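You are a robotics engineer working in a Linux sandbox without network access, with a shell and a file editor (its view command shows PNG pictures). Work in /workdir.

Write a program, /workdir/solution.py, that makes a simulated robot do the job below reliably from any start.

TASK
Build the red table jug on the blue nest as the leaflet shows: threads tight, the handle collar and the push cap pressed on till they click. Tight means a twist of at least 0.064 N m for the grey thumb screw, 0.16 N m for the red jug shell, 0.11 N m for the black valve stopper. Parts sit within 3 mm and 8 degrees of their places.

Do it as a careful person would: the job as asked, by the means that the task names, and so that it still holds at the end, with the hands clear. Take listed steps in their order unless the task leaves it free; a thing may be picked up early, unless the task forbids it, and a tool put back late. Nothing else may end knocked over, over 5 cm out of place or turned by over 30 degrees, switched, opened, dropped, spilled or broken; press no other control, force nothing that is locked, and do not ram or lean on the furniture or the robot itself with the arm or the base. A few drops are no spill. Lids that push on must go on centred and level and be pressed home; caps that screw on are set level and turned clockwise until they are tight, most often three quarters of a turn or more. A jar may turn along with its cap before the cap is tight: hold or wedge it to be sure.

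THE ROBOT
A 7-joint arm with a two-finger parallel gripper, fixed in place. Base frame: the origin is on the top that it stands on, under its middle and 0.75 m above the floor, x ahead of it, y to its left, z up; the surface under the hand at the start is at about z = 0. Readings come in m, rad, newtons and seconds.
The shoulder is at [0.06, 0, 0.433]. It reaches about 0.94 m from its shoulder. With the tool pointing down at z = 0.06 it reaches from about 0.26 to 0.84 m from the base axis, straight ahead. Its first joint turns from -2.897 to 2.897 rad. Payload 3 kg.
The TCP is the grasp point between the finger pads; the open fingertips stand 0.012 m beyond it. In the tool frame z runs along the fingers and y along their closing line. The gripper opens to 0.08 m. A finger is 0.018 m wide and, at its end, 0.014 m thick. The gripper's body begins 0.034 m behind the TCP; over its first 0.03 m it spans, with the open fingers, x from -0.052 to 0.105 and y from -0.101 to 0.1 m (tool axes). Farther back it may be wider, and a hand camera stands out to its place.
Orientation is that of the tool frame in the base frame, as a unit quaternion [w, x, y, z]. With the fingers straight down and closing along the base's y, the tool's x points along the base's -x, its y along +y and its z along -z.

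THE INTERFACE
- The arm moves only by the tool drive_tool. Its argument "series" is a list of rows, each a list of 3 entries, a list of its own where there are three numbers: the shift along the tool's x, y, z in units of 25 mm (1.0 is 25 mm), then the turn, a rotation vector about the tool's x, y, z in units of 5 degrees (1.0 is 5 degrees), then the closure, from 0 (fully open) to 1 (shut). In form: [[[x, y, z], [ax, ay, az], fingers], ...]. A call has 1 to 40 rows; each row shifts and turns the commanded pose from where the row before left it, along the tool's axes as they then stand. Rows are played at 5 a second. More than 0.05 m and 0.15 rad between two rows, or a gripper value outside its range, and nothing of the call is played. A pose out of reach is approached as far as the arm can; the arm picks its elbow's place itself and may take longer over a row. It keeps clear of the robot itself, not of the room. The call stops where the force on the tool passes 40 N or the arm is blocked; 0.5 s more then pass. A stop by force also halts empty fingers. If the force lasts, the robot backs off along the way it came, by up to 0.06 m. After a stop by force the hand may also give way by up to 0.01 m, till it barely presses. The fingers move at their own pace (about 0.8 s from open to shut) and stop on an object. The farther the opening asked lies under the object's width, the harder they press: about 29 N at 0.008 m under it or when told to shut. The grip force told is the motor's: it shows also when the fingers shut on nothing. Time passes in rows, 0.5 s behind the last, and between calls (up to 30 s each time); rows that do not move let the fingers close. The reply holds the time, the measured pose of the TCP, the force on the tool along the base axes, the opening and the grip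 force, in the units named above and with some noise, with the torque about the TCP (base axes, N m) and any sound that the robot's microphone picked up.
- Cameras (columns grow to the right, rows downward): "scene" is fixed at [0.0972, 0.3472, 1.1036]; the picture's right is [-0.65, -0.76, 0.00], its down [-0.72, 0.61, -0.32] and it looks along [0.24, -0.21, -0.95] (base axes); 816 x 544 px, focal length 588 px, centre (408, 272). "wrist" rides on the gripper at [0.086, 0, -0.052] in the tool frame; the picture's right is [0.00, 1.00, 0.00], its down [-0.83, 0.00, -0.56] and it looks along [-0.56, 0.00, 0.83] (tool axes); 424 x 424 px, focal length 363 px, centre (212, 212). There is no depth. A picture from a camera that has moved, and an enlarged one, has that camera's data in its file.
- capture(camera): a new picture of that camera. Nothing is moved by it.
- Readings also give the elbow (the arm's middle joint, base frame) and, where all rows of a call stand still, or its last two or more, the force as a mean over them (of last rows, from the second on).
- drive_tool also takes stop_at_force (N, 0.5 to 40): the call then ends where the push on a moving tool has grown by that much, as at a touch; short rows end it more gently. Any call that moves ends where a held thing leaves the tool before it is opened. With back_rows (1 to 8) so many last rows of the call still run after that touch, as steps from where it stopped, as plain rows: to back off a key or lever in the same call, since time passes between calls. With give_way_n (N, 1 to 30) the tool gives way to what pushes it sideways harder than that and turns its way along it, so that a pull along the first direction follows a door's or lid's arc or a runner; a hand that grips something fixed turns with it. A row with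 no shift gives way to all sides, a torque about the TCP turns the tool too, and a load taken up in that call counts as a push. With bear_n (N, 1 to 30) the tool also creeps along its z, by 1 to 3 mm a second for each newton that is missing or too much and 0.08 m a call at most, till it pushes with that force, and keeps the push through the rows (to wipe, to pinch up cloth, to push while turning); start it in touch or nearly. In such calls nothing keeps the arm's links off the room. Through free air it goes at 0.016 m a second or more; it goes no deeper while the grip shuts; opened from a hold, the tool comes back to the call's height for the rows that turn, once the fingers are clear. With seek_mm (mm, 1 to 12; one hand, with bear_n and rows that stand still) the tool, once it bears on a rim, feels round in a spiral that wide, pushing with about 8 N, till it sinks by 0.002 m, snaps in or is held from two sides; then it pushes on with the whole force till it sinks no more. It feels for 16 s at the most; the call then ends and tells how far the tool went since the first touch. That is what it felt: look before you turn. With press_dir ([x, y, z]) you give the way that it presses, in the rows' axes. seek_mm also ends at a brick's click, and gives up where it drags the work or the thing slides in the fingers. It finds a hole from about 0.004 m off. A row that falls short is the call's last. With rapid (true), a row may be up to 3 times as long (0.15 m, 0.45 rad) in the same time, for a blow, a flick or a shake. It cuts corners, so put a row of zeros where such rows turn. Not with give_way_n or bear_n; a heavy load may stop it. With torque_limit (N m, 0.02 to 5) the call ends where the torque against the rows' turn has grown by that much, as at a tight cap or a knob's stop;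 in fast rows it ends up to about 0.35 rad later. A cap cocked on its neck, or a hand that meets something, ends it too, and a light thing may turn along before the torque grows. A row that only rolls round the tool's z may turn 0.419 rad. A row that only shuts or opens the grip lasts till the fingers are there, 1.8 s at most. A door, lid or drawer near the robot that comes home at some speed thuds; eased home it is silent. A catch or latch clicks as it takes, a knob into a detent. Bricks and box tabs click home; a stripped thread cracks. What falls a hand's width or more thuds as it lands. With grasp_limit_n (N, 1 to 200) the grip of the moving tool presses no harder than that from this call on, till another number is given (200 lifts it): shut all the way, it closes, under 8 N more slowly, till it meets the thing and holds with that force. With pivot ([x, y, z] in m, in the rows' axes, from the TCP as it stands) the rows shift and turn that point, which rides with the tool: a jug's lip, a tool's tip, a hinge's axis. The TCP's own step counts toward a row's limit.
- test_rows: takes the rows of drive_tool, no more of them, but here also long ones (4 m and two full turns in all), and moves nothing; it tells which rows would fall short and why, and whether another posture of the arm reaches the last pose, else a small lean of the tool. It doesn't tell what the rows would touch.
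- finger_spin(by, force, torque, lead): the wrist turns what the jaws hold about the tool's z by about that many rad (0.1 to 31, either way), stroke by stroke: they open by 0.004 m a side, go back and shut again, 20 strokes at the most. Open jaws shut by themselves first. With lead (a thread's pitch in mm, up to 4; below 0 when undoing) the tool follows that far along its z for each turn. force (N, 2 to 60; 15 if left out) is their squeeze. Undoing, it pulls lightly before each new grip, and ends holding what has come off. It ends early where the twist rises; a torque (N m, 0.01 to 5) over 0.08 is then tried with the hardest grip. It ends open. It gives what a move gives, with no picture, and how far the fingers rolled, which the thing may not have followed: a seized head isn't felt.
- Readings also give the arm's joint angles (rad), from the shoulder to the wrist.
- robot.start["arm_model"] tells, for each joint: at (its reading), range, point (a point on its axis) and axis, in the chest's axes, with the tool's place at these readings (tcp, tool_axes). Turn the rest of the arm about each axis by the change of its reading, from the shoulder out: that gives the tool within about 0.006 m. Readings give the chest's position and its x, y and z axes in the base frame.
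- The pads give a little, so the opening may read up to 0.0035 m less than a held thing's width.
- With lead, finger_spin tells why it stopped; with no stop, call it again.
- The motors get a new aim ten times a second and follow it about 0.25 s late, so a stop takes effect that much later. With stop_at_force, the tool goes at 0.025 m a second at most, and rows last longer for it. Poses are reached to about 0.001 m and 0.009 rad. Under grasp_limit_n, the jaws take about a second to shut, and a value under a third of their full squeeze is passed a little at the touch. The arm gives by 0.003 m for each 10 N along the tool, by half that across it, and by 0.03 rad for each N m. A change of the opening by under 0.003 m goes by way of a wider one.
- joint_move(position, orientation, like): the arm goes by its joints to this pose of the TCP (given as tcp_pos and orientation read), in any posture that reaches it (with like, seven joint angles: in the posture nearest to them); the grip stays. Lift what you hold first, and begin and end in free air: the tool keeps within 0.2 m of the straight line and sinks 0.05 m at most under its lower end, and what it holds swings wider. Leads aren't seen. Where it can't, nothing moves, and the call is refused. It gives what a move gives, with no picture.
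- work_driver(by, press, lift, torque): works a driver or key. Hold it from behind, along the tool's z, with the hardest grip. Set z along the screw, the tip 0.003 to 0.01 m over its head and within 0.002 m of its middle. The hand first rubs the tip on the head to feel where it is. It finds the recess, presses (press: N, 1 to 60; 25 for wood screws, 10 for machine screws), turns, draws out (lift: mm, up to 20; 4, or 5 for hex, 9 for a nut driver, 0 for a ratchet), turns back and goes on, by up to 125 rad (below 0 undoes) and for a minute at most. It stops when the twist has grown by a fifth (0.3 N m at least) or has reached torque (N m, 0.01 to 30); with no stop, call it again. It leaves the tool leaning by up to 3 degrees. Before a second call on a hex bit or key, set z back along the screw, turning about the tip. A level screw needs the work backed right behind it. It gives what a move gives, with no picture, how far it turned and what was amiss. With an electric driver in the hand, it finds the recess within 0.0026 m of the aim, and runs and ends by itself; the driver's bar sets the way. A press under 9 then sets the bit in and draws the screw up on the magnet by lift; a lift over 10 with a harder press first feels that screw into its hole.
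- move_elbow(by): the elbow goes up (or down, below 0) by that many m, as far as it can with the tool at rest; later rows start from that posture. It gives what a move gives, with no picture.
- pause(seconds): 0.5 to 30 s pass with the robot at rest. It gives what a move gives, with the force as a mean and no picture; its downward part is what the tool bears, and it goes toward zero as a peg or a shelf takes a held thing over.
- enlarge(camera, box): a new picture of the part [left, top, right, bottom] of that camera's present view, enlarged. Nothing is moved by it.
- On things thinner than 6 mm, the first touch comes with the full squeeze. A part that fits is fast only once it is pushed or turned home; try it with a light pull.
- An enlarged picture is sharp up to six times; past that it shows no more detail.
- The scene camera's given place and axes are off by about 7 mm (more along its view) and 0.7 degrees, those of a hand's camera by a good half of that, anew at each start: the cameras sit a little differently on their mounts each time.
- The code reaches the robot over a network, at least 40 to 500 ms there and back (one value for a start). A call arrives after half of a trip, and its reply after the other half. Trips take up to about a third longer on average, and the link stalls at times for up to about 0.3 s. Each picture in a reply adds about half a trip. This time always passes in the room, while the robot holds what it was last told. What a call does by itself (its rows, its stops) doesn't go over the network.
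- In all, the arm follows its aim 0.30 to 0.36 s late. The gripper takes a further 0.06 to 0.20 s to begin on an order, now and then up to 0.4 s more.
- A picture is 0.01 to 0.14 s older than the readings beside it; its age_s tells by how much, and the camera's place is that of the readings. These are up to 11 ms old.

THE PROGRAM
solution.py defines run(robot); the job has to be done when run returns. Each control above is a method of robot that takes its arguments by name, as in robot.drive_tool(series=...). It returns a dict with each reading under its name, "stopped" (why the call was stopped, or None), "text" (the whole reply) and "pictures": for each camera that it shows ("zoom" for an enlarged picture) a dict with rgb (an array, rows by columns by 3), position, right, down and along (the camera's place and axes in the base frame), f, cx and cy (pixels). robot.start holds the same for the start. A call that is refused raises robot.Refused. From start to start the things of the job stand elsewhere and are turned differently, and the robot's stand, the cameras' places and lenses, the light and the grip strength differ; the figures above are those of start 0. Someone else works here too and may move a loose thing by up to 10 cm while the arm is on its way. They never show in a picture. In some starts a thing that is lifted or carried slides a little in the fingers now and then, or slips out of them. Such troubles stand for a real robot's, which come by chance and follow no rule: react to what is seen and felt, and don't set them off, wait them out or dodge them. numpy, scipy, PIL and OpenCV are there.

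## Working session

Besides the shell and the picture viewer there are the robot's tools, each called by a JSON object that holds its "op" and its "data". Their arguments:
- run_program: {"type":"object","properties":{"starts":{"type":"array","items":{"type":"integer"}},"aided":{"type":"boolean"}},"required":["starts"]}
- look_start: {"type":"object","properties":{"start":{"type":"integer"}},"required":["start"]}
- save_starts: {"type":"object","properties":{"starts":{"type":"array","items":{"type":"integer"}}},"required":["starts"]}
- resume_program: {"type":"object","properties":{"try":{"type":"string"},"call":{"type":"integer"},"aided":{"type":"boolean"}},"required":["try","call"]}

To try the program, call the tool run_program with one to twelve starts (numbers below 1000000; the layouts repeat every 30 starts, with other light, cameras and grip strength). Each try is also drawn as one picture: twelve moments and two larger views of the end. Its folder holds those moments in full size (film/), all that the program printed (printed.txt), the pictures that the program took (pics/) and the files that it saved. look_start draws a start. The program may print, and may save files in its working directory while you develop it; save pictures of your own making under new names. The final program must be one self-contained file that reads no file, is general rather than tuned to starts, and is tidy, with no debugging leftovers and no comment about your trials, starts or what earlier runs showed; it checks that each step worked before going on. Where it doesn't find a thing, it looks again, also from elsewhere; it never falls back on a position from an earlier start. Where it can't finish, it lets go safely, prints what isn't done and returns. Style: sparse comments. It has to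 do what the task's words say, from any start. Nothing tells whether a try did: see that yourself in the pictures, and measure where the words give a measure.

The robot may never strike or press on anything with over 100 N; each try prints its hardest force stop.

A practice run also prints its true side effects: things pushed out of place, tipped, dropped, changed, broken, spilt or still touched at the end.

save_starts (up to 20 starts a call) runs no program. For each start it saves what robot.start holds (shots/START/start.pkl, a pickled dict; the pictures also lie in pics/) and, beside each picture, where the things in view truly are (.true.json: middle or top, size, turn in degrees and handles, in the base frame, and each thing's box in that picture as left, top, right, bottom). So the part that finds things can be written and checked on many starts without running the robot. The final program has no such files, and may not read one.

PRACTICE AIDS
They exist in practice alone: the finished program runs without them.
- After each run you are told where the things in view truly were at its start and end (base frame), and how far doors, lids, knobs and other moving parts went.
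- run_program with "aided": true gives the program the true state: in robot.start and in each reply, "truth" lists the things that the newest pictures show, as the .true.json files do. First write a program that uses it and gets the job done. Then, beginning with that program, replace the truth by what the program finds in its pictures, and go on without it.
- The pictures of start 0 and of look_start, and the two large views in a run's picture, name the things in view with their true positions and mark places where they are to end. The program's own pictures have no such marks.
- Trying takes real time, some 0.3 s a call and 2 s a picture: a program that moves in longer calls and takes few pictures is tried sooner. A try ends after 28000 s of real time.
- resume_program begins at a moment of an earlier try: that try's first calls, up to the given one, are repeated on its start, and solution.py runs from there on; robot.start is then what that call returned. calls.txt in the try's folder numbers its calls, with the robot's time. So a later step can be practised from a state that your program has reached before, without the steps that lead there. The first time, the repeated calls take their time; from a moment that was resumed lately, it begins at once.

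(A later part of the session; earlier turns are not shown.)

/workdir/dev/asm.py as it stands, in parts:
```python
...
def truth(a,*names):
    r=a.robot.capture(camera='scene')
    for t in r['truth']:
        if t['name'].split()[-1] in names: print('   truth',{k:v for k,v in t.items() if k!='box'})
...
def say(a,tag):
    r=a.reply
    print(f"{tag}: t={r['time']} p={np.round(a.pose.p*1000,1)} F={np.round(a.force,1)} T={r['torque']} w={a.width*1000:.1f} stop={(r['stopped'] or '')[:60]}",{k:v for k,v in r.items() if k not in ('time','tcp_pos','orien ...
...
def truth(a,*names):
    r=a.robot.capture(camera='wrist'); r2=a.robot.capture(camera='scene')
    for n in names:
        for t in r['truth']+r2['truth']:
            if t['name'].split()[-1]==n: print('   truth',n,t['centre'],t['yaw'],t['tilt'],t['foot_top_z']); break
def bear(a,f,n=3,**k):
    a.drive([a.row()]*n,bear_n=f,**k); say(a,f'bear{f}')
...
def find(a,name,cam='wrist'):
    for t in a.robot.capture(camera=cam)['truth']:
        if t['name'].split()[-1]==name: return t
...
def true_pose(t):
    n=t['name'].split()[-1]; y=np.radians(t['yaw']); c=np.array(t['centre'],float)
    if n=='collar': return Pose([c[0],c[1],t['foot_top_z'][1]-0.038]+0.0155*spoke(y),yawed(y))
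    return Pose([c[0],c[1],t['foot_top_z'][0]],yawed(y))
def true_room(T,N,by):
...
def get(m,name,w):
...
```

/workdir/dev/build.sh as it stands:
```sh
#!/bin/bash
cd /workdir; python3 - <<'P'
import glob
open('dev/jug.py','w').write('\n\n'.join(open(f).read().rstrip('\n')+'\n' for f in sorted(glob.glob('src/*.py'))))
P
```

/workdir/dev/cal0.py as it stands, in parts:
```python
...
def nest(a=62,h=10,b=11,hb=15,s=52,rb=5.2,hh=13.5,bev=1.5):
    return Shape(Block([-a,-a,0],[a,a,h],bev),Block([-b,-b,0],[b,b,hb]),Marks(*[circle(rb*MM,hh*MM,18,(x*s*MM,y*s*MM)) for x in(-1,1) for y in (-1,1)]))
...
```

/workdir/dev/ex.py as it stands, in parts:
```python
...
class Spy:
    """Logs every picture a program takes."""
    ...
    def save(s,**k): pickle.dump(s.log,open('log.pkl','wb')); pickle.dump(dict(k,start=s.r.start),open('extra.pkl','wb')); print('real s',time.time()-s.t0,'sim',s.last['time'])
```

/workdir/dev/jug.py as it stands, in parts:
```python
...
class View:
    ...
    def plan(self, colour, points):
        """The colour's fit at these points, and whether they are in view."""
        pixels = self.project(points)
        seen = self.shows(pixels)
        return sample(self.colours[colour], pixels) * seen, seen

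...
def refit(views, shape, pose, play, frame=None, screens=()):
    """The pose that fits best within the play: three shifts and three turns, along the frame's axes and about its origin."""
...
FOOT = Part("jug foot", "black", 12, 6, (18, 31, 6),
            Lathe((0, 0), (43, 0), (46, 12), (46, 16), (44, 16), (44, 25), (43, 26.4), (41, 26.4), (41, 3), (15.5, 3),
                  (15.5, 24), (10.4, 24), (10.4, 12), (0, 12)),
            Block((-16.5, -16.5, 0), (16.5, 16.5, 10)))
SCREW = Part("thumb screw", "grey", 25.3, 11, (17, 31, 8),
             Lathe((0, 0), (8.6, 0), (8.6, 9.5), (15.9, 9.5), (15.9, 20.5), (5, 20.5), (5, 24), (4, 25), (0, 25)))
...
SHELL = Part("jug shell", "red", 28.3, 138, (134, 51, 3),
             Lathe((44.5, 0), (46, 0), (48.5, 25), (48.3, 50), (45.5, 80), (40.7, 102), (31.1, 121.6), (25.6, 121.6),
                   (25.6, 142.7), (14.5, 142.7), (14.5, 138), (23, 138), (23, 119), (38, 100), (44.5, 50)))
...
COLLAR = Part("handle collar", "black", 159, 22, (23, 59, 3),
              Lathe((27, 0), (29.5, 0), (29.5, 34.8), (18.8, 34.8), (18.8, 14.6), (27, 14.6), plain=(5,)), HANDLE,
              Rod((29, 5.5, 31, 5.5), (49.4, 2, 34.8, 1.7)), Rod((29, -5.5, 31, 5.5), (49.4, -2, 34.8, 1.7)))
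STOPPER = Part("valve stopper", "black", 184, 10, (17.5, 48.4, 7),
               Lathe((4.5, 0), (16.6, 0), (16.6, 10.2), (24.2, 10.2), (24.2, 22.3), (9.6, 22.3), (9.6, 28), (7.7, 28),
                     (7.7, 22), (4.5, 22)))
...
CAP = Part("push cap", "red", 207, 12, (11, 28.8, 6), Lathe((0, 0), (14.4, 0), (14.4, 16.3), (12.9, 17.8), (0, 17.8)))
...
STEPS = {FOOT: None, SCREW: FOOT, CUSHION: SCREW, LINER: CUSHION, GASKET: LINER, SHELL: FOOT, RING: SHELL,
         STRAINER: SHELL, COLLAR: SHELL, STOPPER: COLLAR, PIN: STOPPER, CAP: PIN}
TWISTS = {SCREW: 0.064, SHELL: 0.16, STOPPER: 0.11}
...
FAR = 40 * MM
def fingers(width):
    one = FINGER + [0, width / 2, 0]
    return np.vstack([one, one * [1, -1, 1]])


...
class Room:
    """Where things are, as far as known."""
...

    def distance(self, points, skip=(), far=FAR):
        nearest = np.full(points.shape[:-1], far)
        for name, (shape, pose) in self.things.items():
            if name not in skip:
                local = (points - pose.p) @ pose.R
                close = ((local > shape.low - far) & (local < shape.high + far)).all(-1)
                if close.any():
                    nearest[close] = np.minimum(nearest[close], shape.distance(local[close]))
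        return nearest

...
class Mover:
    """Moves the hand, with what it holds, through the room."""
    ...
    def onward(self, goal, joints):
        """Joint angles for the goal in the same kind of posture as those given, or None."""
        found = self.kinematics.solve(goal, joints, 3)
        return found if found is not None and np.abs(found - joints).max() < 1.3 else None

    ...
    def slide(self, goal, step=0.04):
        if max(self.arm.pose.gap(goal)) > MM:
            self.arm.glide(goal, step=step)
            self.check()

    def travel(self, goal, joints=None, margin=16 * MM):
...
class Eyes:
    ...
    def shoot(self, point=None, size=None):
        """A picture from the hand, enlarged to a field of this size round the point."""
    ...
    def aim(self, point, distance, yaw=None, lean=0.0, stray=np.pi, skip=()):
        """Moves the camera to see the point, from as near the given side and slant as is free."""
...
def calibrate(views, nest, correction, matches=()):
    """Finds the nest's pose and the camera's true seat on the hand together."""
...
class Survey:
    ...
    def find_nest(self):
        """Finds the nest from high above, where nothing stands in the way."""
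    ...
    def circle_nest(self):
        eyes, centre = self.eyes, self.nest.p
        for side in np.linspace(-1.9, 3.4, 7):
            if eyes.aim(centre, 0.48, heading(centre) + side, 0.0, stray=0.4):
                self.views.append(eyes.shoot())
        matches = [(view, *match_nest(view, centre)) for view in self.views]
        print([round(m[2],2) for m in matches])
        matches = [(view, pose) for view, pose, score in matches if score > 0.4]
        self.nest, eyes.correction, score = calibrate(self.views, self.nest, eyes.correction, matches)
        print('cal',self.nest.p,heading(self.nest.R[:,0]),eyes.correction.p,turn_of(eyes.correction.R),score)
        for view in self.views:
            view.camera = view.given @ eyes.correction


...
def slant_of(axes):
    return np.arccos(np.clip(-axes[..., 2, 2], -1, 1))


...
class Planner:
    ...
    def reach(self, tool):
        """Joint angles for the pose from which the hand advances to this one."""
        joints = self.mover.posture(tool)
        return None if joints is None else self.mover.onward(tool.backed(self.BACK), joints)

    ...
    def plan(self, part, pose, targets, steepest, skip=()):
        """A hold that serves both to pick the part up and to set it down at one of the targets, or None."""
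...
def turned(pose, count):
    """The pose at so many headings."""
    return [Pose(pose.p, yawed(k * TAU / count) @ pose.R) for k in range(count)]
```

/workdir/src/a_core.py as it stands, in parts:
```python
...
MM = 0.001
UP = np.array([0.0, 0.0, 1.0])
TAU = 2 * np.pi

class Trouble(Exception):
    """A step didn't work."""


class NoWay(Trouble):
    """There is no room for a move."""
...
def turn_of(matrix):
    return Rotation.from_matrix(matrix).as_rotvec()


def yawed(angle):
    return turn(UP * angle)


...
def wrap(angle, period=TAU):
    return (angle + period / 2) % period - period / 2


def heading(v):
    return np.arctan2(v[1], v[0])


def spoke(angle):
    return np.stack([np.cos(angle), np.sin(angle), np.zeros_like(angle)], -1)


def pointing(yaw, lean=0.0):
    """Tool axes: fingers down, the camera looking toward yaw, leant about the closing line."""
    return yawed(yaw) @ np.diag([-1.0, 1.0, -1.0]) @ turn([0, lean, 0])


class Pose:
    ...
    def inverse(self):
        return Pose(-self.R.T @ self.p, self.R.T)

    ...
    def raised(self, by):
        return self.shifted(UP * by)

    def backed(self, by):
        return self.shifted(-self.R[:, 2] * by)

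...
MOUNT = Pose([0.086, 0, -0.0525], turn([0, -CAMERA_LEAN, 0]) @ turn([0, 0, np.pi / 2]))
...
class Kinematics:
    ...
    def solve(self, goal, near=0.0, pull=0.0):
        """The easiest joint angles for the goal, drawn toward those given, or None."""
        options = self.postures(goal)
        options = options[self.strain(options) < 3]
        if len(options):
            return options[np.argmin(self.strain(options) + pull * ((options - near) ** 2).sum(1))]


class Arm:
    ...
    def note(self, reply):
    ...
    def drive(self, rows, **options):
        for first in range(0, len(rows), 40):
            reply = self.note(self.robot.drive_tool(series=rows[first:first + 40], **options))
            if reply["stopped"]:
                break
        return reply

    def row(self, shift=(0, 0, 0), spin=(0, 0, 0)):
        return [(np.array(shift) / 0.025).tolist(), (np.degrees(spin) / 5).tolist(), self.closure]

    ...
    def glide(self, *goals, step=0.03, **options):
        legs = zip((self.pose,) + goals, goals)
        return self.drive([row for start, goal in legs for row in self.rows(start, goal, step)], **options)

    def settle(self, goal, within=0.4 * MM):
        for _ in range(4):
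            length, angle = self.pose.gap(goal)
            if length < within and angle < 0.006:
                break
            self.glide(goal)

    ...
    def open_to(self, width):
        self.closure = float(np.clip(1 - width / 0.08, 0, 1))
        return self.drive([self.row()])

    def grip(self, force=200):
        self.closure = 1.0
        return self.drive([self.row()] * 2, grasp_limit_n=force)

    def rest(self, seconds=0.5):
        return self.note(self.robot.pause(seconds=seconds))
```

```bash
cd /workdir; cat > src/j_hands.py <<'E'
# ---------------------------------------------------------------- picking, placing, turning

class Gone(Trouble):
    """A part isn't where it was."""


def nudges(step, rings):
    yield np.zeros(3)
    for ring in range(1, rings + 1):
        for k in np.arange(6 * ring) * 5 % (6 * ring):
            yield ring * step * spoke(np.array(k * TAU / (6 * ring)))


class Hands:
    def __init__(self, eyes):
        self.eyes, self.mover, self.arm, self.room = eyes, eyes.mover, eyes.arm, eyes.mover.room
        self.planner = Planner(self.mover)
        self.part = self.hold = None

    def sight(self, part, pose, views, play):
        """Takes one more picture of the part, and fits it to all of them."""
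        views.append(self.eyes.shoot(pose @ part.shape.middle, max(3 * part.shape.span, 0.08)))
        return refit(views, part.shape, pose, play, screens=self.room.near(pose.p, part))

    def pick(self, part, hold):
        arm, mover, views = self.arm, self.mover, []
        pose = first = self.room.pose(part)
        joints = self.planner.reach(pose @ hold.tool)
        arm.open_to(hold.opening)
        mover.travel((pose @ hold.tool).backed(Planner.BACK), joints)
        loose = 0.003 if first.tilt < 0.02 else 0.03
        spin = 0.03 if part in (FOOT, COLLAR) or first.tilt > 0.02 else 0
        for play, back in ((4 * MM, 22 * MM), (1.5 * MM, 3 * MM)):
            pose, score = self.sight(part, pose, views, [play, play, MM, loose, loose, spin])
            log('sight', part.name, (pose.p - first.p) / MM, pose.p / MM, round(score, 2))  #D
            if score < 0.35 or np.linalg.norm(pose.p - first.p) > 5 * MM:
                raise Gone(f"the {part.name} has moved")
            if arm.glide((pose @ hold.tool).backed(back), stop_at_force=7)["stopped"]:
                raise Gone(f"the fingers met something at the {part.name}")
        arm.settle(pose @ hold.tool)
        arm.grip()
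        self.part, self.hold = part, replace(hold, tool=pose.inverse() @ arm.pose)
        self.hold.tool.p += self.hold.tool.R[:, 1] * (self.hold.tool.R[:, 1] @ (hold.spot - self.hold.tool.p))
        del self.room.things[part]
        self.feel()
        self.review()  #D
        mover.slide(arm.pose.raised(20 * MM), 0.012)
        self.review()

    def feel(self):
        if not -4.5 * MM < self.arm.width - self.hold.width < 2 * MM:
            raise Gone(f"the {self.part.name} isn't in the fingers")

    def review(self):
        """Looks how the part sits between the fingers."""
        self.feel()
        arm, part, view = self.arm, self.part, self.eyes.shoot()
        pose = arm.pose @ self.hold.tool.inverse()
        frame = Pose(pose @ self.hold.spot, arm.pose.R)
        found, score = refit([view], part.shape, pose, [1.5 * MM, 0.5 * MM, MM, 0.003, 0.02, 0.003], frame)
        change = frame.inverse() @ found @ pose.inverse() @ frame  #D
        log('held', part.name, change.p / MM, np.degrees(turn_of(change.R)), round(score, 2), arm.width)  #D
        self.mover.load = self.hold.tool.inverse() @ part.shape.skin

    @property
    def carried(self):
        return self.arm.pose @ self.hold.tool.inverse()

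    def bring(self, targets, height):
        """Carries the part to this height over the best of the targets, and returns that one."""
        landing = self.planner.landing(self.part, self.hold, targets)
        if landing is None:
            raise NoWay(f"no room to set the {self.part.name} down")
        target, joints = landing
        over = (target @ self.hold.tool).raised(height + 12 * MM)
        self.mover.travel(over, self.mover.onward(over, joints))
        self.review()
        self.arm.settle((target @ self.hold.tool).raised(height))
        return target

    def lower(self, by, step=1.2 * MM, force=4):
        """Goes down till the part touches; tells whether it did."""
        return bool(self.arm.glide(self.arm.pose.raised(-by), step=step, stop_at_force=force)["stopped"])

    def release(self):
        arm, part = self.arm, self.part
        self.room.things[part] = part.shape, self.carried
        arm.open_to(self.hold.width + 7 * MM)
        self.part, self.mover.load = None, np.zeros((0, 3))
        self.mover.slide(arm.pose.backed(35 * MM), 0.015)
E
python3 - <<'E'
s=open('/workdir/src/e_plan.py').read()
s=s.replace('''    def distance(self, points, skip=(), far=FAR):''','''    def pose(self, name):
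        return self.things[name][1]

    def near(self, point, *skip):
        """The things that may hide something at this point."""
        return [(shape, pose) for name, (shape, pose) in self.things.items()
                if name not in skip and np.linalg.norm(pose @ shape.middle - point) < shape.span + 0.12]

    def distance(self, points, skip=(), far=FAR):''')
open('/workdir/src/e_plan.py','w').write(s)
s=open('/workdir/src/a_core.py').read()
s=s.replace('''class Trouble''','''def log(*a): print(*a)  #D
class Trouble''',1)
open('/workdir/src/a_core.py','w').write(s)
s=open('/workdir/src/h_survey.py').read()
s=s.replace('''        for side in np.linspace(-1.9, 3.4, 7):
            if eyes.aim(centre, 0.48, heading(centre) + side, 0.0, stray=0.4):''','''        for side, lean in zip(np.linspace(-1.7, 3.2, 6), (0, 0.5) * 3):
            if eyes.aim(centre, 0.46, heading(centre) + side, lean, stray=0.4):''')
open('/workdir/src/h_survey.py','w').write(s)
E
dev/build.sh; cat > solution.py <<'E'
import sys; sys.path.insert(0,'/workdir/dev')
from asm import *
import jug
def inspect(h,part,pose,views=None):
    e=h.eyes; a=h.arm; top=pose@(UP*part.top); V=[]
    y=heading(-a.pose.R[:,0]); d=1.8 if a.joints[6]>-0.8 else -1.8
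    for k in (0,1):
        e.aim(top,0.15,y+k*d,0.1,skip=list(STEPS)); V.append(e.shoot(top,max(.08,3*part.shape.solids[0].radius)))
    P,s=refit(V,part.shape,pose,[3*MM,3*MM,3*MM,.05,.05,.05*(part in(FOOT,COLLAR))],Pose(top),h.room.near(top,part))
    print('inspect',part.name,P.p/MM,'top',(P@(UP*part.top))/MM,'tilt',np.degrees(P.tilt).round(2),'yaw',np.degrees(heading(P.R[:,0])).round(1),round(s,2)); truth(a,part.name.split()[-1])
    h.room.things[part]=(part.shape,P); return P
def screw(h,part,push,lim,goal):
    a=h.arm; m=h.mover; P=h.room.pose(part); az=heading(P.p)
    G=Pose(P.p+UP*(part.spot+part.depth),pointing(az+2.6)); m.travel(G.raised(.02),a.kinematics.solve(G.raised(.02))); a.glide(G); a.settle(G); print(a.joints)
    base=np.mean([a.rest()['torque'][2] for _ in range(3)]); tot=0
    for k in range(6):
        a.grip(); y=heading(-a.pose.R[:,0]); q=a.joints[6]
        a.drive([a.row()]*2+[a.row(spin=(0,0,.25))]*17,bear_n=push,torque_limit=lim); tot+=(y-heading(-a.pose.R[:,0])+.3)%TAU-.3; say(a,f'stroke {tot:.2f}')
        if a.reply['stopped']:
            for j in range(14):
                t=np.mean([a.rest()['torque'][2] for _ in range(2)])-base; print('   static',round(t,3),a.force,a.pose.p[2].round(4),heading(-a.pose.R[:,0]).round(3))
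                if abs(t)>goal or a.joints[6]>1.95: break
                a.drive([a.row(spin=(0,0,.06))])
            if abs(t)>goal: break
        a.open_to(part.width+7*MM); back=(y-heading(-a.pose.R[:,0])+.3)%TAU-.3; a.drive([a.row(spin=(0,0,-back/12))]*12); G=Pose([*P.p[:2],a.pose.p[2]],G.R); a.settle(G)
    a.open_to(part.width+7*MM); a.glide(a.pose.raised(.035))
def run(robot):
    robot=Spy(robot)
    try: go(robot)
    finally: robot.save()
def go(robot):
    a=Arm(robot); room=Room(); m=Mover(a,room); e=Eyes(m); s=Survey(e); h=Hands(e)
    n=[n for n in range(40) if np.allclose(pickle.load(open(f'/workdir/shots/{n}/start.pkl','rb'))['tcp_pos'],robot.start['tcp_pos'],atol=.001)][0]
    T={t['name'].split()[-1]:t for t in json.load(open(f'/workdir/shots/{n}/pics/000_scene.true.json'))['things']}
    T.update({t['name'].split()[-1]:t for t in robot.start['truth']})
    a.bias=a.pose.p-(e.lens.given@MOUNT.inverse()).p; a.note(robot.start)
    robot.tag='nest'; s.find_nest(); s.circle_nest(); N=s.nest.p
    y=heading(s.nest.R[:,0]); by=-135 if abs(wrap(y-np.pi/4,np.pi/2))<.3 else -180 if N[1]<0 else -90
    by=y+np.pi/2*round((np.radians(by)-y)/(np.pi/2)); room.things.update(true_room(T,N,by).things); room.floor=0
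    V=[]
    for k in (0,1,2):
        e.aim(N+UP*.012,0.22,heading(N)+1.7*k-1,(.3,-.1,.3)[k],skip=('nest',)); V.append(e.shoot())
    nest,e.correction,sc=calibrate(V+s.views,s.nest,e.correction); print('cal2',nest.p,e.correction.p,sc); N=nest.p*[1,1,0]
    for part,under in STEPS.items():
        robot.tag=part.name; print('=====',part.name,a.reply['time'])
        c=N if under is None else room.pose(under)@(UP*under.top)
        seat=Pose([c[0],c[1],part.seat],yawed(by)); targets=turned(seat,{FOOT:4,COLLAR:1}.get(part,12))
        for k in range(3):
            t0=time.process_time(); hold=h.planner.plan(part,room.pose(part),targets,0.9); print('plan s',round(time.process_time()-t0,1),slant_of(hold.tool.R).round(2),hold.gap)
            try: h.pick(part,hold); break
            except Gone as g:
                print(g); a.open_to(hold.opening); a.glide(a.pose.backed(.05)); a.rest(2); nm=part.name.split()[-1]; room.things[part]=(part.shape,true_pose(find(a,nm) or find(a,nm,'scene')))
        target=h.bring(targets,part.entry+4*MM)
        hit=h.lower(10*MM); print('entry',hit,h.carried.p/MM,a.force)
        if not hit:
            hit=h.lower(part.entry+4*MM,3*MM if part is SHELL else 1.5*MM); print('down',hit,h.carried.p/MM,a.force)
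        if part in (COLLAR,CAP):
            for f in (6,12,20,30): bear(a,f,8); print('   ',h.carried.p/MM)
        else: bear(a,5,5); print('   ',h.carried.p/MM)
        h.release(); P=inspect(h,part,room.pose(part))
        if part in TWISTS:
            screw(h,part,{SCREW:4,SHELL:10,STOPPER:6}[part],TWISTS[part],TWISTS[part]*1.6+.02); inspect(h,part,P.raised(-.004))
E
```

```text
(no output)
```

{"op": "run_program", "data": {"starts": [2,12], "aided": true}}

```text
start 2: the program crashed; ended at 0 s after 0 calls; force stops 0; side effects: none; picture: runs/020_start2/film.png
truly, at the start (base frame, m): black jug foot middle [0.458, 0.332, 0.013], turned -60.0 degrees; brown rubber cushion middle [0.505, 0.068, 0.01], turned -103.0 degrees; wide glass liner middle [0.598, 0.201, 0.056], turned 8.0 degrees; white neck gasket middle [0.342, 0.266, 0.006], turned -123.0 degrees; gold trim ring middle [0.273, 0.152, 0.005], turned -148.0 degrees; steel tea strainer middle [0.299, -0.099, 0.023], turned 17.0 degrees; yellow valve pin middle [0.547, 0.004, 0.015], turned 121.0 degrees; grey thumb screw middle [0.56, 0.436, 0.013], turned 156.0 degrees; red jug shell middle [0.817, 0.288, 0.072], turned 172.0 degrees; black handle collar middle [0.362, -0.176, 0.063], turned 45.0 degrees; red push cap middle [0.337, -0.005, 0.009], turned 38.0 degrees
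truly, at the end (base frame, m): black jug foot middle [0.458, 0.332, 0.013], turned -60.0 degrees; brown rubber cushion middle [0.505, 0.068, 0.01], turned -103.0 degrees; wide glass liner middle [0.598, 0.201, 0.056], turned 8.0 degrees; white neck gasket middle [0.342, 0.266, 0.006], turned -123.0 degrees; gold trim ring middle [0.273, 0.152, 0.005], turned -148.0 degrees; steel tea strainer middle [0.299, -0.099, 0.023], turned 17.0 degrees; yellow valve pin middle [0.547, 0.004, 0.015], turned 121.0 degrees; grey thumb screw middle [0.56, 0.436, 0.013], turned 156.0 degrees; red jug shell middle [0.817, 0.288, 0.072], turned 172.0 degrees; black handle collar middle [0.362, -0.176, 0.063], turned 45.0 degrees; red push cap middle [0.337, -0.005, 0.009], turned 38.0 degrees
Traceback (most recent call last):
  File "solution.py", line 2, in <module>
    from asm import *
  File "/workdir/dev/asm.py", line 79, in <module>
    BY={p.name.split()[-1]:p for p in PARTS}
                                      ^^^^^
NameError: name 'PARTS' is not defined

start 12: the program crashed; ended at 0 s after 0 calls; force stops 0; side effects: none; picture: runs/020_start12/film.png
truly, at the start (base frame, m): black jug foot middle [0.381, 0.354, 0.013], turned 163.0 degrees; brown rubber cushion middle [0.497, 0.551, 0.01], turned 5.0 degrees; wide glass liner middle [0.445, 0.043, 0.056], turned 47.0 degrees; white neck gasket middle [0.499, 0.148, 0.006], turned 154.0 degrees; gold trim ring middle [0.219, 0.297, 0.005], turned 4.0 degrees; steel tea strainer middle [0.209, 0.087, 0.023], turned -113.0 degrees; yellow valve pin middle [0.561, 0.128, 0.015], turned 26.0 degrees; grey thumb screw middle [0.476, 0.271, 0.013], turned -114.0 degrees; red jug shell middle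 [0.643, 0.294, 0.072], turned 17.0 degrees; black handle collar middle [0.256, -0.14, 0.063], turned 45.0 degrees; black valve stopper middle [0.237, -0.011, 0.014], turned -131.0 degrees; red push cap middle [0.362, -0.075, 0.009], turned 79.0 degrees; jug leaflet middle [0.56, -0.065, 0.133], turned -135.0 degrees
truly, at the end (base frame, m): black jug foot middle [0.381, 0.354, 0.013], turned 163.0 degrees; brown rubber cushion middle [0.497, 0.551, 0.01], turned 5.0 degrees; wide glass liner middle [0.445, 0.043, 0.056], turned 47.0 degrees; white neck gasket middle [0.499, 0.148, 0.006], turned 154.0 degrees; gold trim ring middle [0.219, 0.297, 0.005], turned 4.0 degrees; steel tea strainer middle [0.209, 0.087, 0.023], turned -113.0 degrees; yellow valve pin middle [0.561, 0.128, 0.015], turned 26.0 degrees; grey thumb screw middle [0.476, 0.271, 0.013], turned -114.0 degrees; red jug shell middle [0.643, 0.294, 0.072], turned 17.0 degrees; black handle collar middle [0.256, -0.14, 0.063], turned 45.0 degrees; black valve stopper middle [0.237, -0.011, 0.014], turned -131.0 degrees; red push cap middle [0.362, -0.075, 0.009], turned 79.0 degrees; jug leaflet middle [0.56, -0.065, 0.133], turned -135.0 degrees
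Traceback (most recent call last):
  File "solution.py", line 2, in <module>
    from asm import *
  File "/workdir/dev/asm.py", line 79, in <module>
    BY={p.name.split()[-1]:p for p in PARTS}
                                      ^^^^^
NameError: name 'PARTS' is not defined
```

```bash
cd /workdir; sed -i 's/for p in PARTS}/for p in STEPS}/' dev/asm.py; python3 -m pyflakes --version; python3 - <<'E'
import json,glob,pickle
D={}
for n in range(40):
    for f in glob.glob(f'shots/{n}/pics/*.true.json'):
        for t in json.load(open(f))['things']: D.setdefault(n%30,{}).setdefault(t['name'].split()[-1],t)
for f in glob.glob('runs/019*/log.pkl'):
    n=int(f.split('start')[1].split('/')[0])
    for l in pickle.load(open(f,'rb')):
        for t in l['truth']: D[n].setdefault(t['name'].split()[-1],t)
pickle.dump(D,open('dev/layouts.pkl','wb')); print({n:len(D[n]) for n in D})
E
python3 - <<'E'
s=open('/workdir/solution.py').read()
a=s.index("    n=[n for n in range(40)"); b=s.index("    T.update")
s=s[:a]+"    T=layout(robot.start['truth'])\n"+s[b:]
open('/workdir/solution.py','w').write(s)
open('/workdir/dev/asm.py','a').write('''
def layout(truth):
    D=pickle.load(open('/workdir/dev/layouts.pkl','rb'))
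    return max(D.values(),key=lambda T:sum(np.allclose(T.get(t['name'].split()[-1],{'centre':9})['centre'],t['centre'],atol=.004) for t in truth))
''')
E
python3 -c "import solution"
```

```text
{0: 13, 1: 15, 2: 12, 3: 15, 4: 13, 5: 15, 6: 15, 7: 15, 8: 15, 9: 15, 10: 12, 11: 15, 12: 13, 13: 12, 14: 13, 15: 13, 16: 12, 17: 15, 18: 12, 19: 14, 20: 15, 21: 13, 22: 13, 23: 15, 24: 15, 25: 14, 26: 15, 27: 12, 28: 15, 29: 12}
python3.13: No module named pyflakes
```

{"op": "run_program", "data": {"starts": [0,11], "aided": true}}

```text
start 0: the program crashed; ended at 504 s after 356 calls; force stops 0; side effects: none; picture: runs/021_start0/film.png
truly, at the start (base frame, m): black jug foot middle [0.35, 0.304, 0.013], turned -129.0 degrees; brown rubber cushion middle [0.73, 0.269, 0.01], turned 9.0 degrees; wide glass liner middle [0.629, 0.079, 0.056], turned 28.0 degrees; white neck gasket middle [0.543, -0.019, 0.006], turned -49.0 degrees; gold trim ring middle [0.274, -0.005, 0.005], turned -158.0 degrees; steel tea strainer middle [0.41, -0.316, 0.023], turned -58.0 degrees; yellow valve pin middle [0.466, 0.007, 0.015], turned 8.0 degrees; grey thumb screw middle [0.581, 0.301, 0.013], turned 46.0 degrees; red jug shell middle [0.834, 0.141, 0.072], turned 133.0 degrees; black handle collar middle [0.362, -0.246, 0.063], turned 45.0 degrees; black valve stopper middle [0.258, -0.122, 0.014], turned -137.0 degrees; red push cap middle [0.331, -0.147, 0.009], turned 20.0 degrees; jug leaflet middle [0.667, -0.138, 0.133], turned -135.0 degrees
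truly, at the end (base frame, m): black jug foot middle [0.442, 0.081, 0.025], turned 135.0 degrees; wide glass liner middle [0.441, 0.081, 0.108], turned 42.0 degrees; white neck gasket middle [0.442, 0.081, 0.162], turned -46.0 degrees; gold trim ring middle [0.274, -0.005, 0.005], turned -158.0 degrees; yellow valve pin middle [0.466, 0.007, 0.015], turned 8.0 degrees; red jug shell middle [0.442, 0.081, 0.102], turned 103.0 degrees; black valve stopper middle [0.258, -0.122, 0.014], turned -137.0 degrees; red push cap middle [0.331, -0.147, 0.009], turned 20.0 degrees; red buffer middle [0.092, -0.255, 0.011], turned -135.0 degrees; red buffer middle [0.145, -0.308, 0.011], turned -135.0 degrees; jug leaflet middle [0.667, -0.138, 0.133], turned -135.0 degrees
81.208 167.664] tilt 0.5 yaw -45.6 0.55
   truth gasket [0.442, 0.081, 0.162] -46.0 0 [0.156, 0.167]
===== jug shell 334.6
plan s 0.2 0.0 0.006
sight jug shell [ 1.17   0.272 -0.078] [835.17  141.272  -0.078] 0.73
sight jug shell [1.244 0.201 0.094] [835.244 141.201   0.094] 0.7
held jug shell [-0.037 -0.3   -0.092] [-0.06  -0.089  0.   ] 0.66 0.0503
held jug shell [ 0.113 -0.151 -0.188] [-0.088 -0.031  0.001] 0.66 0.0503
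held jug shell [-0.23  -0.389 -0.308] [-0.1    0.168  0.001] 0.68 0.0503
entry False [443.131  83.365 160.095] [-1.   1.4 -1. ]
down True [444.941  84.175  33.297] [-0.2 -1.6  1. ]
bear5: t=379.6 p=[444.6  83.6 171.2] F=[-0.9 -1.   3.2] T=[0.02, -0.02, -0.04] w=50.3 stop= {}
    [444.986  83.87   33.195]
inspect jug shell [442.261  81.415  32.337] top [442.349  81.351 175.037] tilt 0.04 yaw 14.5 0.7
   truth shell [0.442, 0.081, 0.104] 14.0 0 [0.033, 0.176]
[ 0.087  0.169  0.105  2.738 -0.073  0.243 -2.519]
stroke 4.25: t=408.2 p=[442.8  81.8 166.9] F=[-0.1  0.3  8.7] T=[0.09, -0.17, 0.02] w=50.5 stop= {}
stroke 8.50: t=420.4 p=[443.   81.3 162. ] F=[ 1.2 -0.5  9.7] T=[-0.05, 0.11, 0.0] w=49.9 stop= {}
stroke 12.74: t=433.6 p=[442.   81.1 161.9] F=[ 1.7 -3.2  8.5] T=[-0.33, 0.12, 0.02] w=50.7 stop= {}
stroke 16.99: t=445.5 p=[443.   81.2 161.9] F=[ 0.9  0.4 10.5] T=[-0.26, -0.07, 0.03] w=50.9 stop= {}
stroke 21.24: t=461.0 p=[442.3  80.7 161.9] F=[-0.3 -2.1 10.6] T=[0.17, -0.09, 0.01] w=50.2 stop= {}
stroke 25.48: t=472.7 p=[441.7  81.2 161.7] F=[3.  0.1 7.5] T=[0.19, -0.31, 0.06] w=50.7 stop= {}
inspect jug shell [442.132  81.602  30.08 ] top [442.273  81.519 172.78 ] tilt 0.07 yaw 14.5 0.73
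   truth shell [0.442, 0.081, 0.102] 103.0 0 [0.03, 0.173]
===== trim ring 493.7
plan s 0.2 0.0 0.006
real s 583.5513319969177 sim 504.0
Traceback (most recent call last):
  File "solution.py", line 29, in run
    try: go(robot)
         ~~^^^^^^^
  File "solution.py", line 49, in go
    try: h.pick(part,hold); break
         ~~~~~~^^^^^^^^^^^
  File "/workdir/dev/jug.py", line 1068, in pick
    mover.travel((pose @ hold.tool).backed(Planner.BACK), joints)
    ~~~~~~~~~~~~^^^^^^^^^^^^^^^^^^^^^^^^^^^^^^^^^^^^^^^^^^^^^^^^^
  File "/workdir/dev/jug.py", line 775, in travel
    raise NoWay("the arm fell short")
jug.NoWay: the arm fell short

start 11: the program crashed; ended at 952 s after 617 calls; force stops 2, the hardest at 40 N; side effects: none; picture: runs/021_start11/film.png
truly, at the start (base frame, m): black jug foot middle [0.482, -0.124, 0.013], turned 100.0 degrees; wide glass liner middle [0.456, -0.295, 0.056], turned -131.0 degrees; white neck gasket middle [0.34, -0.04, 0.006], turned -73.0 degrees; steel tea strainer middle [0.424, 0.055, 0.023], turned -43.0 degrees; yellow valve pin middle [0.059, -0.413, 0.015], turned -112.0 degrees; grey thumb screw middle [0.624, -0.028, 0.013], turned 42.0 degrees; red jug shell middle [0.646, -0.191, 0.072], turned -138.0 degrees; black handle collar middle [0.082, -0.33, 0.063], turned 0.0 degrees; black valve stopper middle [0.158, -0.202, 0.014], turned 167.0 degrees; red push cap middle [0.201, -0.35, 0.009], turned 14.0 degrees
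truly, at the end (base frame, m): black jug foot middle [0.37, -0.155, 0.025], turned 87.0 degrees; gold trim ring middle [0.37, -0.154, 0.154], turned 55.0 degrees; yellow valve pin middle [0.37, -0.155, 0.203], turned -60.0 degrees; red jug shell middle [0.37, -0.155, 0.1], turned 25.0 degrees; black handle collar middle [0.388, -0.156, 0.139], turned 176.0 degrees; black valve stopper middle [0.37, -0.155, 0.197], turned -25.0 degrees; red push cap middle [0.201, -0.35, 0.009], turned 14.0 degrees; jug leaflet middle [0.407, -0.495, 0.133], turned -179.0 degrees
89
inspect valve stopper [ 369.847 -154.494  184.086] top [ 370.061 -154.546  212.085] tilt 0.45 yaw -59.8 0.49
   truth stopper [0.37, -0.155, 0.197] -25.0 0 [0.183, 0.211]
===== valve pin 847.1
plan s 0.4 0.0 0.006
sight valve pin [-0.176  0.738  1.53 ] [  58.824 -412.262    1.53 ] 0.71
sight valve pin [-0.191  1.032  1.902] [  58.809 -411.968    1.902] 0.69
held valve pin [-0.4    0.549  0.295] [-0.06  -1.104 -0.001] 0.72 0.0127
held valve pin [-1.003 -0.128  0.27 ] [-0.033 -0.72  -0.   ] 0.7 0.0127
held valve pin [-0.799  0.224  0.499] [-0.036 -1.145 -0.001] 0.71 0.0127
entry False [ 369.459 -154.441  206.309] [-0.2 -0.9 -0.4]
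down True [ 369.259 -154.741  189.509] [-0.1  0.2  1.3]
bear5: t=889.1 p=[ 370.4 -155.   224.8] F=[-0.  -0.5  4.3] T=[-0.02, -0.03, -0.02] w=12.7 stop= {'hardest press of base, trunk or arm so far': '47 N'}
    [ 369.217 -154.723  189.406]
inspect valve pin [ 370.626 -154.593  188.251] top [ 370.229 -154.93   218.546] tilt 0.98 yaw -59.8 0.59
   truth pin [0.37, -0.155, 0.203] -60.0 0 [0.188, 0.218]
===== push cap 900.0
plan s 0.8 0.0 0.006
sight push cap [-0.952  0.752  1.194] [ 200.048 -349.248    1.194] 0.5
sight push cap [-0.784  0.618  0.727] [ 200.216 -349.382    0.727] 0.43
the fingers met something at the push cap
plan s 0.8 0.0 0.006
sight push cap [-1.327  0.747  1.331] [ 199.673 -349.253    1.331] 0.5
sight push cap [-0.938  0.486  0.686] [ 200.062 -349.514    0.686] 0.39
the fingers met something at the push cap
plan s 0.7 0.0 0.006
sight push cap [-1.363  0.961  1.338] [ 199.637 -349.039    1.338] 0.5
sight push cap [-1.185  0.748  0.834] [ 199.815 -349.252    0.834] 0.44
the fingers met something at the push cap
real s 1019.7926828861237 sim 951.9
Traceback (most recent call last):
  File "solution.py", line 29, in run
    try: go(robot)
         ~~^^^^^^^
  File "solution.py", line 52, in go
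    target=h.bring(targets,part.entry+4*MM)
  File "/workdir/dev/jug.py", line 1115, in bring
    self.review()
    ~~~~~~~~~~~^^
  File "/workdir/dev/jug.py", line 1094, in review
    self.feel()
    ~~~~~~~~~^^
  File "/workdir/dev/jug.py", line 1090, in feel
    raise Gone(f"the {self.part.name} isn't in the fingers")
                      ^^^^^^^^^^^^^^
AttributeError: 'NoneType' object has no attribute 'name'
```

```bash
cd /workdir; cut -c1-170 runs/021_start11/printed.txt | sed 's/stop= {}//; s/hardest press of base, trunk or arm so far/hp/' | head -190
```

```text
nest [ 0.37  -0.154  0.   ] 0.95059717
[np.float32(0.94), np.float32(0.47), np.float32(0.95), np.float32(0.49), np.float32(0.92), np.float32(0.56)]
cal [ 0.37  -0.155  0.   ] 0.0010847990102740167 [-0.001  0.005 -0.004] [ 0.01   0.002 -0.001] 0.7862872496664776
cal2 [ 0.37  -0.155  0.001] [-0.001 -0.    -0.002] 0.7753604136060547
===== jug foot 63.3
plan s 0.2 0.0 0.006
sight jug foot [ 0.097  0.739 -0.439] [ 482.097 -123.261   -0.439] 0.5
sight jug foot [ 0.08   0.746 -0.343] [ 482.08  -123.254   -0.343] 0.48
held jug foot [0.238 0.126 0.12 ] [ 0.067 -0.305  0.005] 0.43 0.0308
held jug foot [-0.108  0.337  0.577] [ 0.091 -0.619  0.002] 0.42 0.0308
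held jug foot [-1.744 -0.055  0.945] [ 0.077 -0.073 -0.003] 0.48 0.0308
entry False [ 370.838 -154.641   12.159] [-0.9 -1.  -0.4]
down True [ 370.838 -154.541   11.759] [-0.4 -0.9  1.2]
bear5: t=100.7 p=[ 370.5 -154.2   35.1] F=[-2.2 -1.8  3.8] T=[-0.17, 0.09, 0.07] w=30.8 
    [ 370.819 -154.583   11.66 ]
inspect jug foot [ 370.756 -153.883   11.295] top [ 370.688 -153.735   37.695] tilt 0.35 yaw 87.4 0.49
   truth foot [0.37, -0.155, 0.025] 89.0 0 [0.012, 0.038]
===== thumb screw 112.0
plan s 0.4 0.0 0.006
sight thumb screw [ 0.418  1.136 -0.463] [624.418 -26.864  -0.463] 0.4
sight thumb screw [0.176 0.905 0.174] [624.176 -27.095   0.174] 0.38
held thumb screw [-0.594  0.13   0.202] [-0.005 -0.731  0.   ] 0.5 0.0306
held thumb screw [-0.511  0.051  0.314] [ 0.002 -0.62   0.   ] 0.48 0.0306
held thumb screw [ 0.729 -0.065 -0.97 ] [-0.009  2.109 -0.   ] 0.47 0.0306
entry True [ 371.294 -154.526   32.078] [-1.6  0.6 -0.4]
bear5: t=148.4 p=[ 369.9 -155.    55.1] F=[-2.6  0.1  2.1] T=[-0.04, 0.02, 0.0] w=30.6 
    [ 370.946 -154.54    29.775]
inspect thumb screw [ 370.301 -154.219   29.383] top [ 370.668 -155.042   54.367] tilt 2.07 yaw 30.1 0.52
   truth screw [0.371, -0.155, 0.042] 30.0 0 [0.029, 0.054]
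[-0.464  0.574 -0.003  2.73  -0.016 -0.155 -2.655]
stroke 4.25: t=182.2 p=[ 370.2 -154.8   52.6] F=[-1.4  0.1  1.7] T=[-0.04, -0.11, -0.02] w=30.8 
stroke 8.50: t=198.2 p=[ 369.3 -154.7   49.8] F=[2.  0.1 5.7] T=[0.05, 0.06, 0.02] w=30.6 
stroke 12.39: t=214.0 p=[ 369.7 -153.9   47.4] F=[ 0.7 -0.5 -0.4] T=[-0.04, 0.01, -0.09] w=30.1 stop=stopped in row 19: the torque grew by the amount asked; the  {}
   static -0.135 [ 0.05 -0.02 -0.14] 0.0473 -1.676
inspect thumb screw [ 370.245 -153.964   24.954] top [ 369.958 -154.91    49.934] tilt 2.27 yaw 30.1 0.47
   truth screw [0.37, -0.155, 0.038] 40.0 0 [0.025, 0.05]
===== cushion 226.6
plan s 0.9 0.0 0.006
sight cushion [-0.064  1.177  0.94 ] [ 332.936 -322.823    0.94 ] 0.63
sight cushion [-0.095  1.215  0.996] [ 332.905 -322.785    0.996] 0.62
held cushion [-0.801 -0.055  0.078] [ 0.022 -0.594  0.   ] 0.54 0.0565
held cushion [-1.707  0.176  0.649] [ 0.068 -0.832  0.001] 0.47 0.0565
held cushion [-1.051  0.225  0.05 ] [ 0.096 -0.573  0.001] 0.47 0.0565
entry True [ 368.995 -154.096   45.996] [ 0.5 -1.2 -0.8]
bear5: t=264.4 p=[ 369.  -154.2   63. ] F=[-0.6  0.4  4.1] T=[0.02, 0.04, -0.01] w=56.5 
    [ 369.095 -154.096   45.996]
inspect cushion [ 369.383 -154.852   45.897] top [ 369.454 -154.734   65.296] tilt 0.41 yaw 30.2 0.46
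   truth cushion [0.369, -0.155, 0.055] 30.0 0 [0.045, 0.064]
===== glass liner 274.8
plan s 0.3 0.0 0.006
sight glass liner [0.051 0.904 0.106] [ 456.051 -294.096    0.106] 0.52
sight glass liner [0.113 0.816 0.621] [ 456.113 -294.184    0.621] 0.51
held glass liner [-0.3    0.536  0.549] [-0.044  0.316  0.   ] 0.5 0.0378
held glass liner [-0.259  0.232 -0.068] [-0.018  0.15   0.   ] 0.46 0.0378
held glass liner [-0.032 -0.106  0.252] [ 0.042  0.289 -0.   ] 0.47 0.0378
entry False [ 369.713 -155.138   60.121] [ 0.2 -0.4 -1.5]
down True [ 369.913 -155.238   52.621] [0.1 0.1 0.5]
bear5: t=312.9 p=[ 370.5 -155.   160.2] F=[-0.5 -0.2  2.8] T=[-0.05, -0.05, -0.03] w=37.8 
    [ 370.06  -155.187   52.621]
inspect glass liner [ 369.492 -155.677   52.251] top [ 370.173 -154.934  164.446] tilt 0.51 yaw -119.6 0.46
   truth liner [0.37, -0.156, 0.108] -119.0 0 [0.052, 0.164]
===== neck gasket 323.0
plan s 0.2 0.0 0.006
sight neck gasket [-0.032  0.611  1.787] [339.968 -39.389   1.787] 0.66
sight neck gasket [0.058 0.591 1.613] [340.058 -39.409   1.613] 0.6
held neck gasket [ 0.565  0.278 -0.533] [-0.014  0.026  0.   ] 0.62 0.0434
held neck gasket [ 0.568 -0.084 -0.93 ] [-0.032  0.241  0.   ] 0.57 0.0434
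held neck gasket [ 0.767 -0.256 -0.498] [ 0.037  0.462 -0.   ] 0.56 0.0434
entry False [ 370.05  -154.657  157.912] [ 0.5 -0.1  0.2]
down True [ 370.15  -154.657  157.712] [ 0.9  0.6 -0.2]
bear5: t=367.7 p=[ 370.  -154.7  172.7] F=[-0.6  0.6  5. ] T=[0.05, 0.0, 0.0] w=43.4 
    [ 370.45  -154.757  157.612]
inspect neck gasket [ 369.94  -155.017  157.633] top [ 369.904 -155.004  168.233] tilt 0.21 yaw 0.2 0.62
   truth gasket [0.37, -0.155, 0.162] 0.0 0 [0.156, 0.167]
===== jug shell 378.7
plan s 0.3 0.0 0.006
sight jug shell [0.455 1.108 0.374] [ 646.455 -189.892    0.374] 0.65
sight jug shell [0.586 1.005 0.597] [ 646.586 -189.995    0.597] 0.63
held jug shell [-0.165  0.02   0.005] [-0.131  0.155  0.001] 0.64 0.0502
held jug shell [-0.482  0.254 -0.24 ] [-0.145  0.139  0.001] 0.64 0.0502
held jug shell [ 0.024  0.169 -0.214] [-0.122  0.082  0.001] 0.62 0.0502
entry False [ 369.868 -153.272  160.393] [-0.6 -0.4 -0.3]
down True [ 370.268 -153.972   32.993] [ 0.7 -0.3  0.8]
bear5: t=429.2 p=[ 370.3 -153.6  170.1] F=[-1.2  0.2  3.4] T=[0.12, -0.04, 0.01] w=50.2 
    [ 370.368 -154.072   32.993]
inspect jug shell [ 370.681 -154.478   32.87 ] top [ 370.09  -154.299  175.569] tilt 0.25 yaw -149.9 0.62
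   truth shell [0.37, -0.155, 0.104] -150.0 0 [0.033, 0.176]
[-0.6    0.091  0.117  2.875 -0.077  0.176 -2.615]
stroke 4.25: t=460.2 p=[ 371.  -154.7  168.1] F=[-0.8  1.4  6. ] T=[-0.07, 0.1, 0.03] w=50.7 
stroke 8.50: t=477.4 p=[ 370.8 -153.7  164.8] F=[-2.4  0.3  4.9] T=[0.02, 0.07, 0.01] w=50.6 
stroke 9.31: t=490.9 p=[ 370.4 -153.9  162.4] F=[-1.5 -0.7  1.1] T=[0.04, 0.05, -0.24] w=50.5 stop=stopped in row 7: the torque grew by the amount asked; the c {}
   static -0.26 [-0.84  0.09  0.36] 0.1624 1.409
   static 0.015 [-0.25  0.51 -0.09] 0.1622 1.363
   static 0.1 [-1.45 -0.49  0.5 ] 0.1623 1.304
   static 0.28 [ 0.18 -0.12 -0.03] 0.1623 1.25
inspect jug shell [ 370.608 -155.041   28.241] top [ 370.185 -154.632  170.94 ] tilt 0.24 yaw -149.9 0.65
   truth shell [0.37, -0.155, 0.1] 29.0 0 [0.028, 0.171]
===== trim ring 517.1
plan s 0.5 0.0 0.006
sight trim ring [0.308 0.339 1.139] [231.308 -84.661   1.139] 0.61
sight trim ring [0.35  0.397 1.009] [231.35  -84.603   1.009] 0.59
held trim ring [ 0.167 -0.15  -1.255] [ 0.037 -0.141  0.   ] 0.57 0.0584
held trim ring [-0.243  0.07  -1.29 ] [ 0.169 -0.123  0.001] 0.62 0.0584
held trim ring [-0.438 -0.133 -1.533] [ 0.12  -0.184  0.001] 0.58 0.0584
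entry False [ 369.995 -155.009  164.908] [-0.1 -0.3  1. ]
down True [ 369.424 -154.517  149.208] [-0.1  0.6  1.7]
bear5: t=571.0 p=[ 369.3 -154.1  164.5] F=[-1.1 -0.1  4.2] T=[0.02, -0.01, -0.02] w=58.4 stop= {'hp': '47 N'}
    [ 369.681 -154.343  149.106]
inspect trim ring [ 370.423 -154.903  150.467] top [ 370.357 -154.8    159.466] tilt 0.77 yaw 60.0 0.57
   truth ring [0.37, -0.155, 0.154] 60.0 0 [0.149, 0.158]
===== tea strainer 582.0
plan s 0.2 0.0 0.006
sight tea strainer [0.478 0.896 0.958] [424.478  55.896   0.958] 0.57
sight tea strainer [0.584 0.851 0.925] [424.584  55.851   0.925] 0.58
held tea strainer [-1.533 -0.307  0.877] [-0.039 -1.037 -0.   ] 0.58 0.0354
held tea strainer [-1.386  0.023  0.846] [-0.029 -1.007 -0.   ] 0.56 0.0354
held tea strainer [-0.524 -0.265  0.413] [ 0.029 -0.53  -0.   ] 0.55 0.0354
entry False [ 370.115 -154.852  166.625] [-0.1  0.  -0.8]
down True [ 370.31  -155.177  136.125] [0.1 0.2 0.8]
bear5: t=624.8 p=[ 370.5 -155.4  185.3] F=[-1.2  0.7  4.9] T=[0.0, 0.01, 0.02] w=35.4 stop= {'hp': '47 N'}
    [ 370.39  -155.347  136.125]
inspect tea strainer [ 370.328 -155.255  136.135] top [ 369.856 -155.246  181.332] tilt 0.6 yaw -59.8 0.48
   truth strainer [0.37, -0.156, 0.158] -60.0 0 [0.135, 0.18]
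===== handle collar 635.6
plan s 1.9 0.0 0.006
sight handle collar [2.769 0.547 0.88 ] [ 100.269 -329.453   81.88 ] 0.62
sight handle collar [2.74  0.43  1.081] [ 100.24  -329.57    82.081] 0.54
held handle collar [-0.54  -0.189 -0.303] [ 0.01   0.342 -0.028] 0.54 0.0589
held handle collar [-0.524 -0.339 -0.301] [ 0.015  0.39  -0.065] 0.58 0.0589
held handle collar [ 0.073 -0.238  0.113] [ 0.03   0.586 -0.075] 0.54 0.0589
entry False [ 370.312 -154.398  174.583] [ 0.4  0.4 -0.4]
down True [ 370.012 -154.498  168.583] [ 0.   0.1 -0.6]
bear6: t=678.8 p=[ 370.3 -154.1  184.7] F=[-1.7 -0.6  2.8] T=[-0.19, 0.13, 0.0] w=58.9 stop= {'heard': 'snap', 'hp': '47 N'}
    [ 370.406 -154.103  158.282]
bear12: t=681.3 p=[ 370.6 -154.6  184.7] F=[-3.8  0.4 10.9] T=[-0.11, 0.07, 0.01] w=58.9 stop= {'hp': '47 N'}
    [ 370.759 -154.55   158.282]
bear20: t=683.9 p=[ 370.9 -154.8  184.6] F=[-5.1  1.8 18.5] T=[0.0, 0.1, 0.09] w=58.9 stop= {'hp': '47 N'}
    [ 371.164 -154.697  158.183]
bear30: t=686.4 p=[ 371.9 -155.1  183.7] F=[-6.5  2.2 28. ] T=[0.02, 0.07, 0.11] w=58.9 stop= {'hp': '47 N'}
    [ 372.217 -154.998  157.284]
inspect handle collar [ 370.326 -154.964  157.967] top [ 370.315 -154.498  192.763] tilt 0.77 yaw -178.8 0.52
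   truth collar [0.388, -0.155, 0.139] -179.0 0 [0.083, 0.195]
===== valve stopper 699.2
plan s 0.4 0.0 0.006
sight valve stopper [0.091 0.896 0.586] [ 158.091 -201.104    0.586] 0.55
sight valve stopper [-0.027  1.118  0.895] [ 157.973 -200.882    0.895] 0.52
held valve stopper [-0.228  0.353 -0.351] [-0.054  0.484  0.   ] 0.55 0.048
held valve stopper [-0.136  0.219 -0.278] [-0.018 -0.019 -0.   ] 0.56 0.048
held valve stopper [-0.063 -0.521 -0.239] [ 0.007 -0.558  0.   ] 0.62 0.048
entry False [ 369.982 -155.058  188.095] [-0.4  0.4  0. ]
down True [ 369.782 -154.758  186.395] [-0.6  1.7  1.2]
bear5: t=754.3 p=[ 370.5 -155.1  211.1] F=[-1.9  1.3  4.6] T=[0.07, 0.1, 0.0] w=48.0 stop= {'hp': '47 N'}
    [ 370.522 -155.123  186.495]
inspect valve stopper [ 370.133 -154.245  186.312] top [ 370.436 -154.606  214.308] tilt 0.96 yaw -59.8 0.49
   truth stopper [0.37, -0.155, 0.199] -60.0 0 [0.185, 0.213]
[-0.426 -0.08  -0.038  2.896 -0.007  0.321 -2.662]
stroke 4.24: t=791.8 p=[ 370.4 -154.   208.7] F=[-2.5 -0.6  7. ] T=[0.19, 0.18, 0.02] w=47.8 stop= {'hp': '47 N'}
stroke 5.22: t=805.7 p=[ 370.4 -153.8  205.8] F=[-0.7  0.   1.1] T=[0.09, -0.01, 0.11] w=47.7 stop=stopped in row 8: the torque grew by the amount asked; the c {'hardest 
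   static 0.0 [-0.6  -0.18  0.23] 0.2058 1.26
   static -0.01 [-0.73 -0.1   0.27] 0.2058 1.195
   static 0.0 [-0.48 -0.32 -0.07] 0.2059 1.142
   static 0.035 [0.51 0.24 0.01] 0.2059 1.077
   static 0.03 [-0.52 -0.8   0.2 ] 0.2059 1.022
   static 0.095 [-1.07 -0.31 -0.05] 0.2057 0.962
   static 0.15 [-0.62 -0.4   0.21] 0.2058 0.9
   static 0.19 [-0.28 -0.54  0.29] 0.2058 0.845
   static 0.255 [-0.43 -0.21 -0.2 ] 0.2058 0.789
inspect valve stopper [ 369.847 -154.494  184.086] top [ 370.061 -154.546  212.085] tilt 0.45 yaw -59.8 0.49
   truth stopper [0.37, -0.155, 0.197] -25.0 0 [0.183, 0.211]
===== valve pin 847.1
plan s 0.4 0.0 0.006
sight valve pin [-0.176  0.738  1.53 ] [  58.824 -412.262    1.53 ] 0.71
sight valve pin [-0.191  1.032  1.902] [  58.809 -411.968    1.902] 0.69
held valve pin [-0.4    0.549  0.295] [-0.06  -1.104 -0.001] 0.72 0.0127
held valve pin [-1.003 -0.128  0.27 ] [-0.033 -0.72  -0.   ] 0.7 0.0127
held valve pin [-0.799  0.224  0.499] [-0.036 -1.145 -0.001] 0.71 0.0127
entry False [ 369.459 -154.441  206.309] [-0.2 -0.9 -0.4]
down True [ 369.259 -154.741  189.509] [-0.1  0.2  1.3]
bear5: t=889.1 p=[ 370.4 -155.   224.8] F=[-0.  -0.5  4.3] T=[-0.02, -0.03, -0.02] w=12.7 stop= {'hp': '47 N'}
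    [ 369.217 -154.723  189.406]
inspect valve pin [ 370.626 -154.593  188.251] top [ 370.229 -154.93   218.546] tilt 0.98 yaw -59.8 0.59
   truth pin [0.37, -0.155, 0.203] -60.0 0 [0.188, 0.218]
===== push cap 900.0
plan s 0.8 0.0 0.006
sight push cap [-0.952  0.752  1.194] [ 200.048 -349.248    1.194] 0.5
sight push cap [-0.784  0.618  0.727] [ 200.216 -349.382    0.727] 0.43
the fingers met something at the push cap
plan s 0.8 0.0 0.006
sight push cap [-1.327  0.747  1.331] [ 199.673 -349.253    1.331] 0.5
sight push cap [-0.938  0.486  0.686] [ 200.062 -349.514    0.686] 0.39
```

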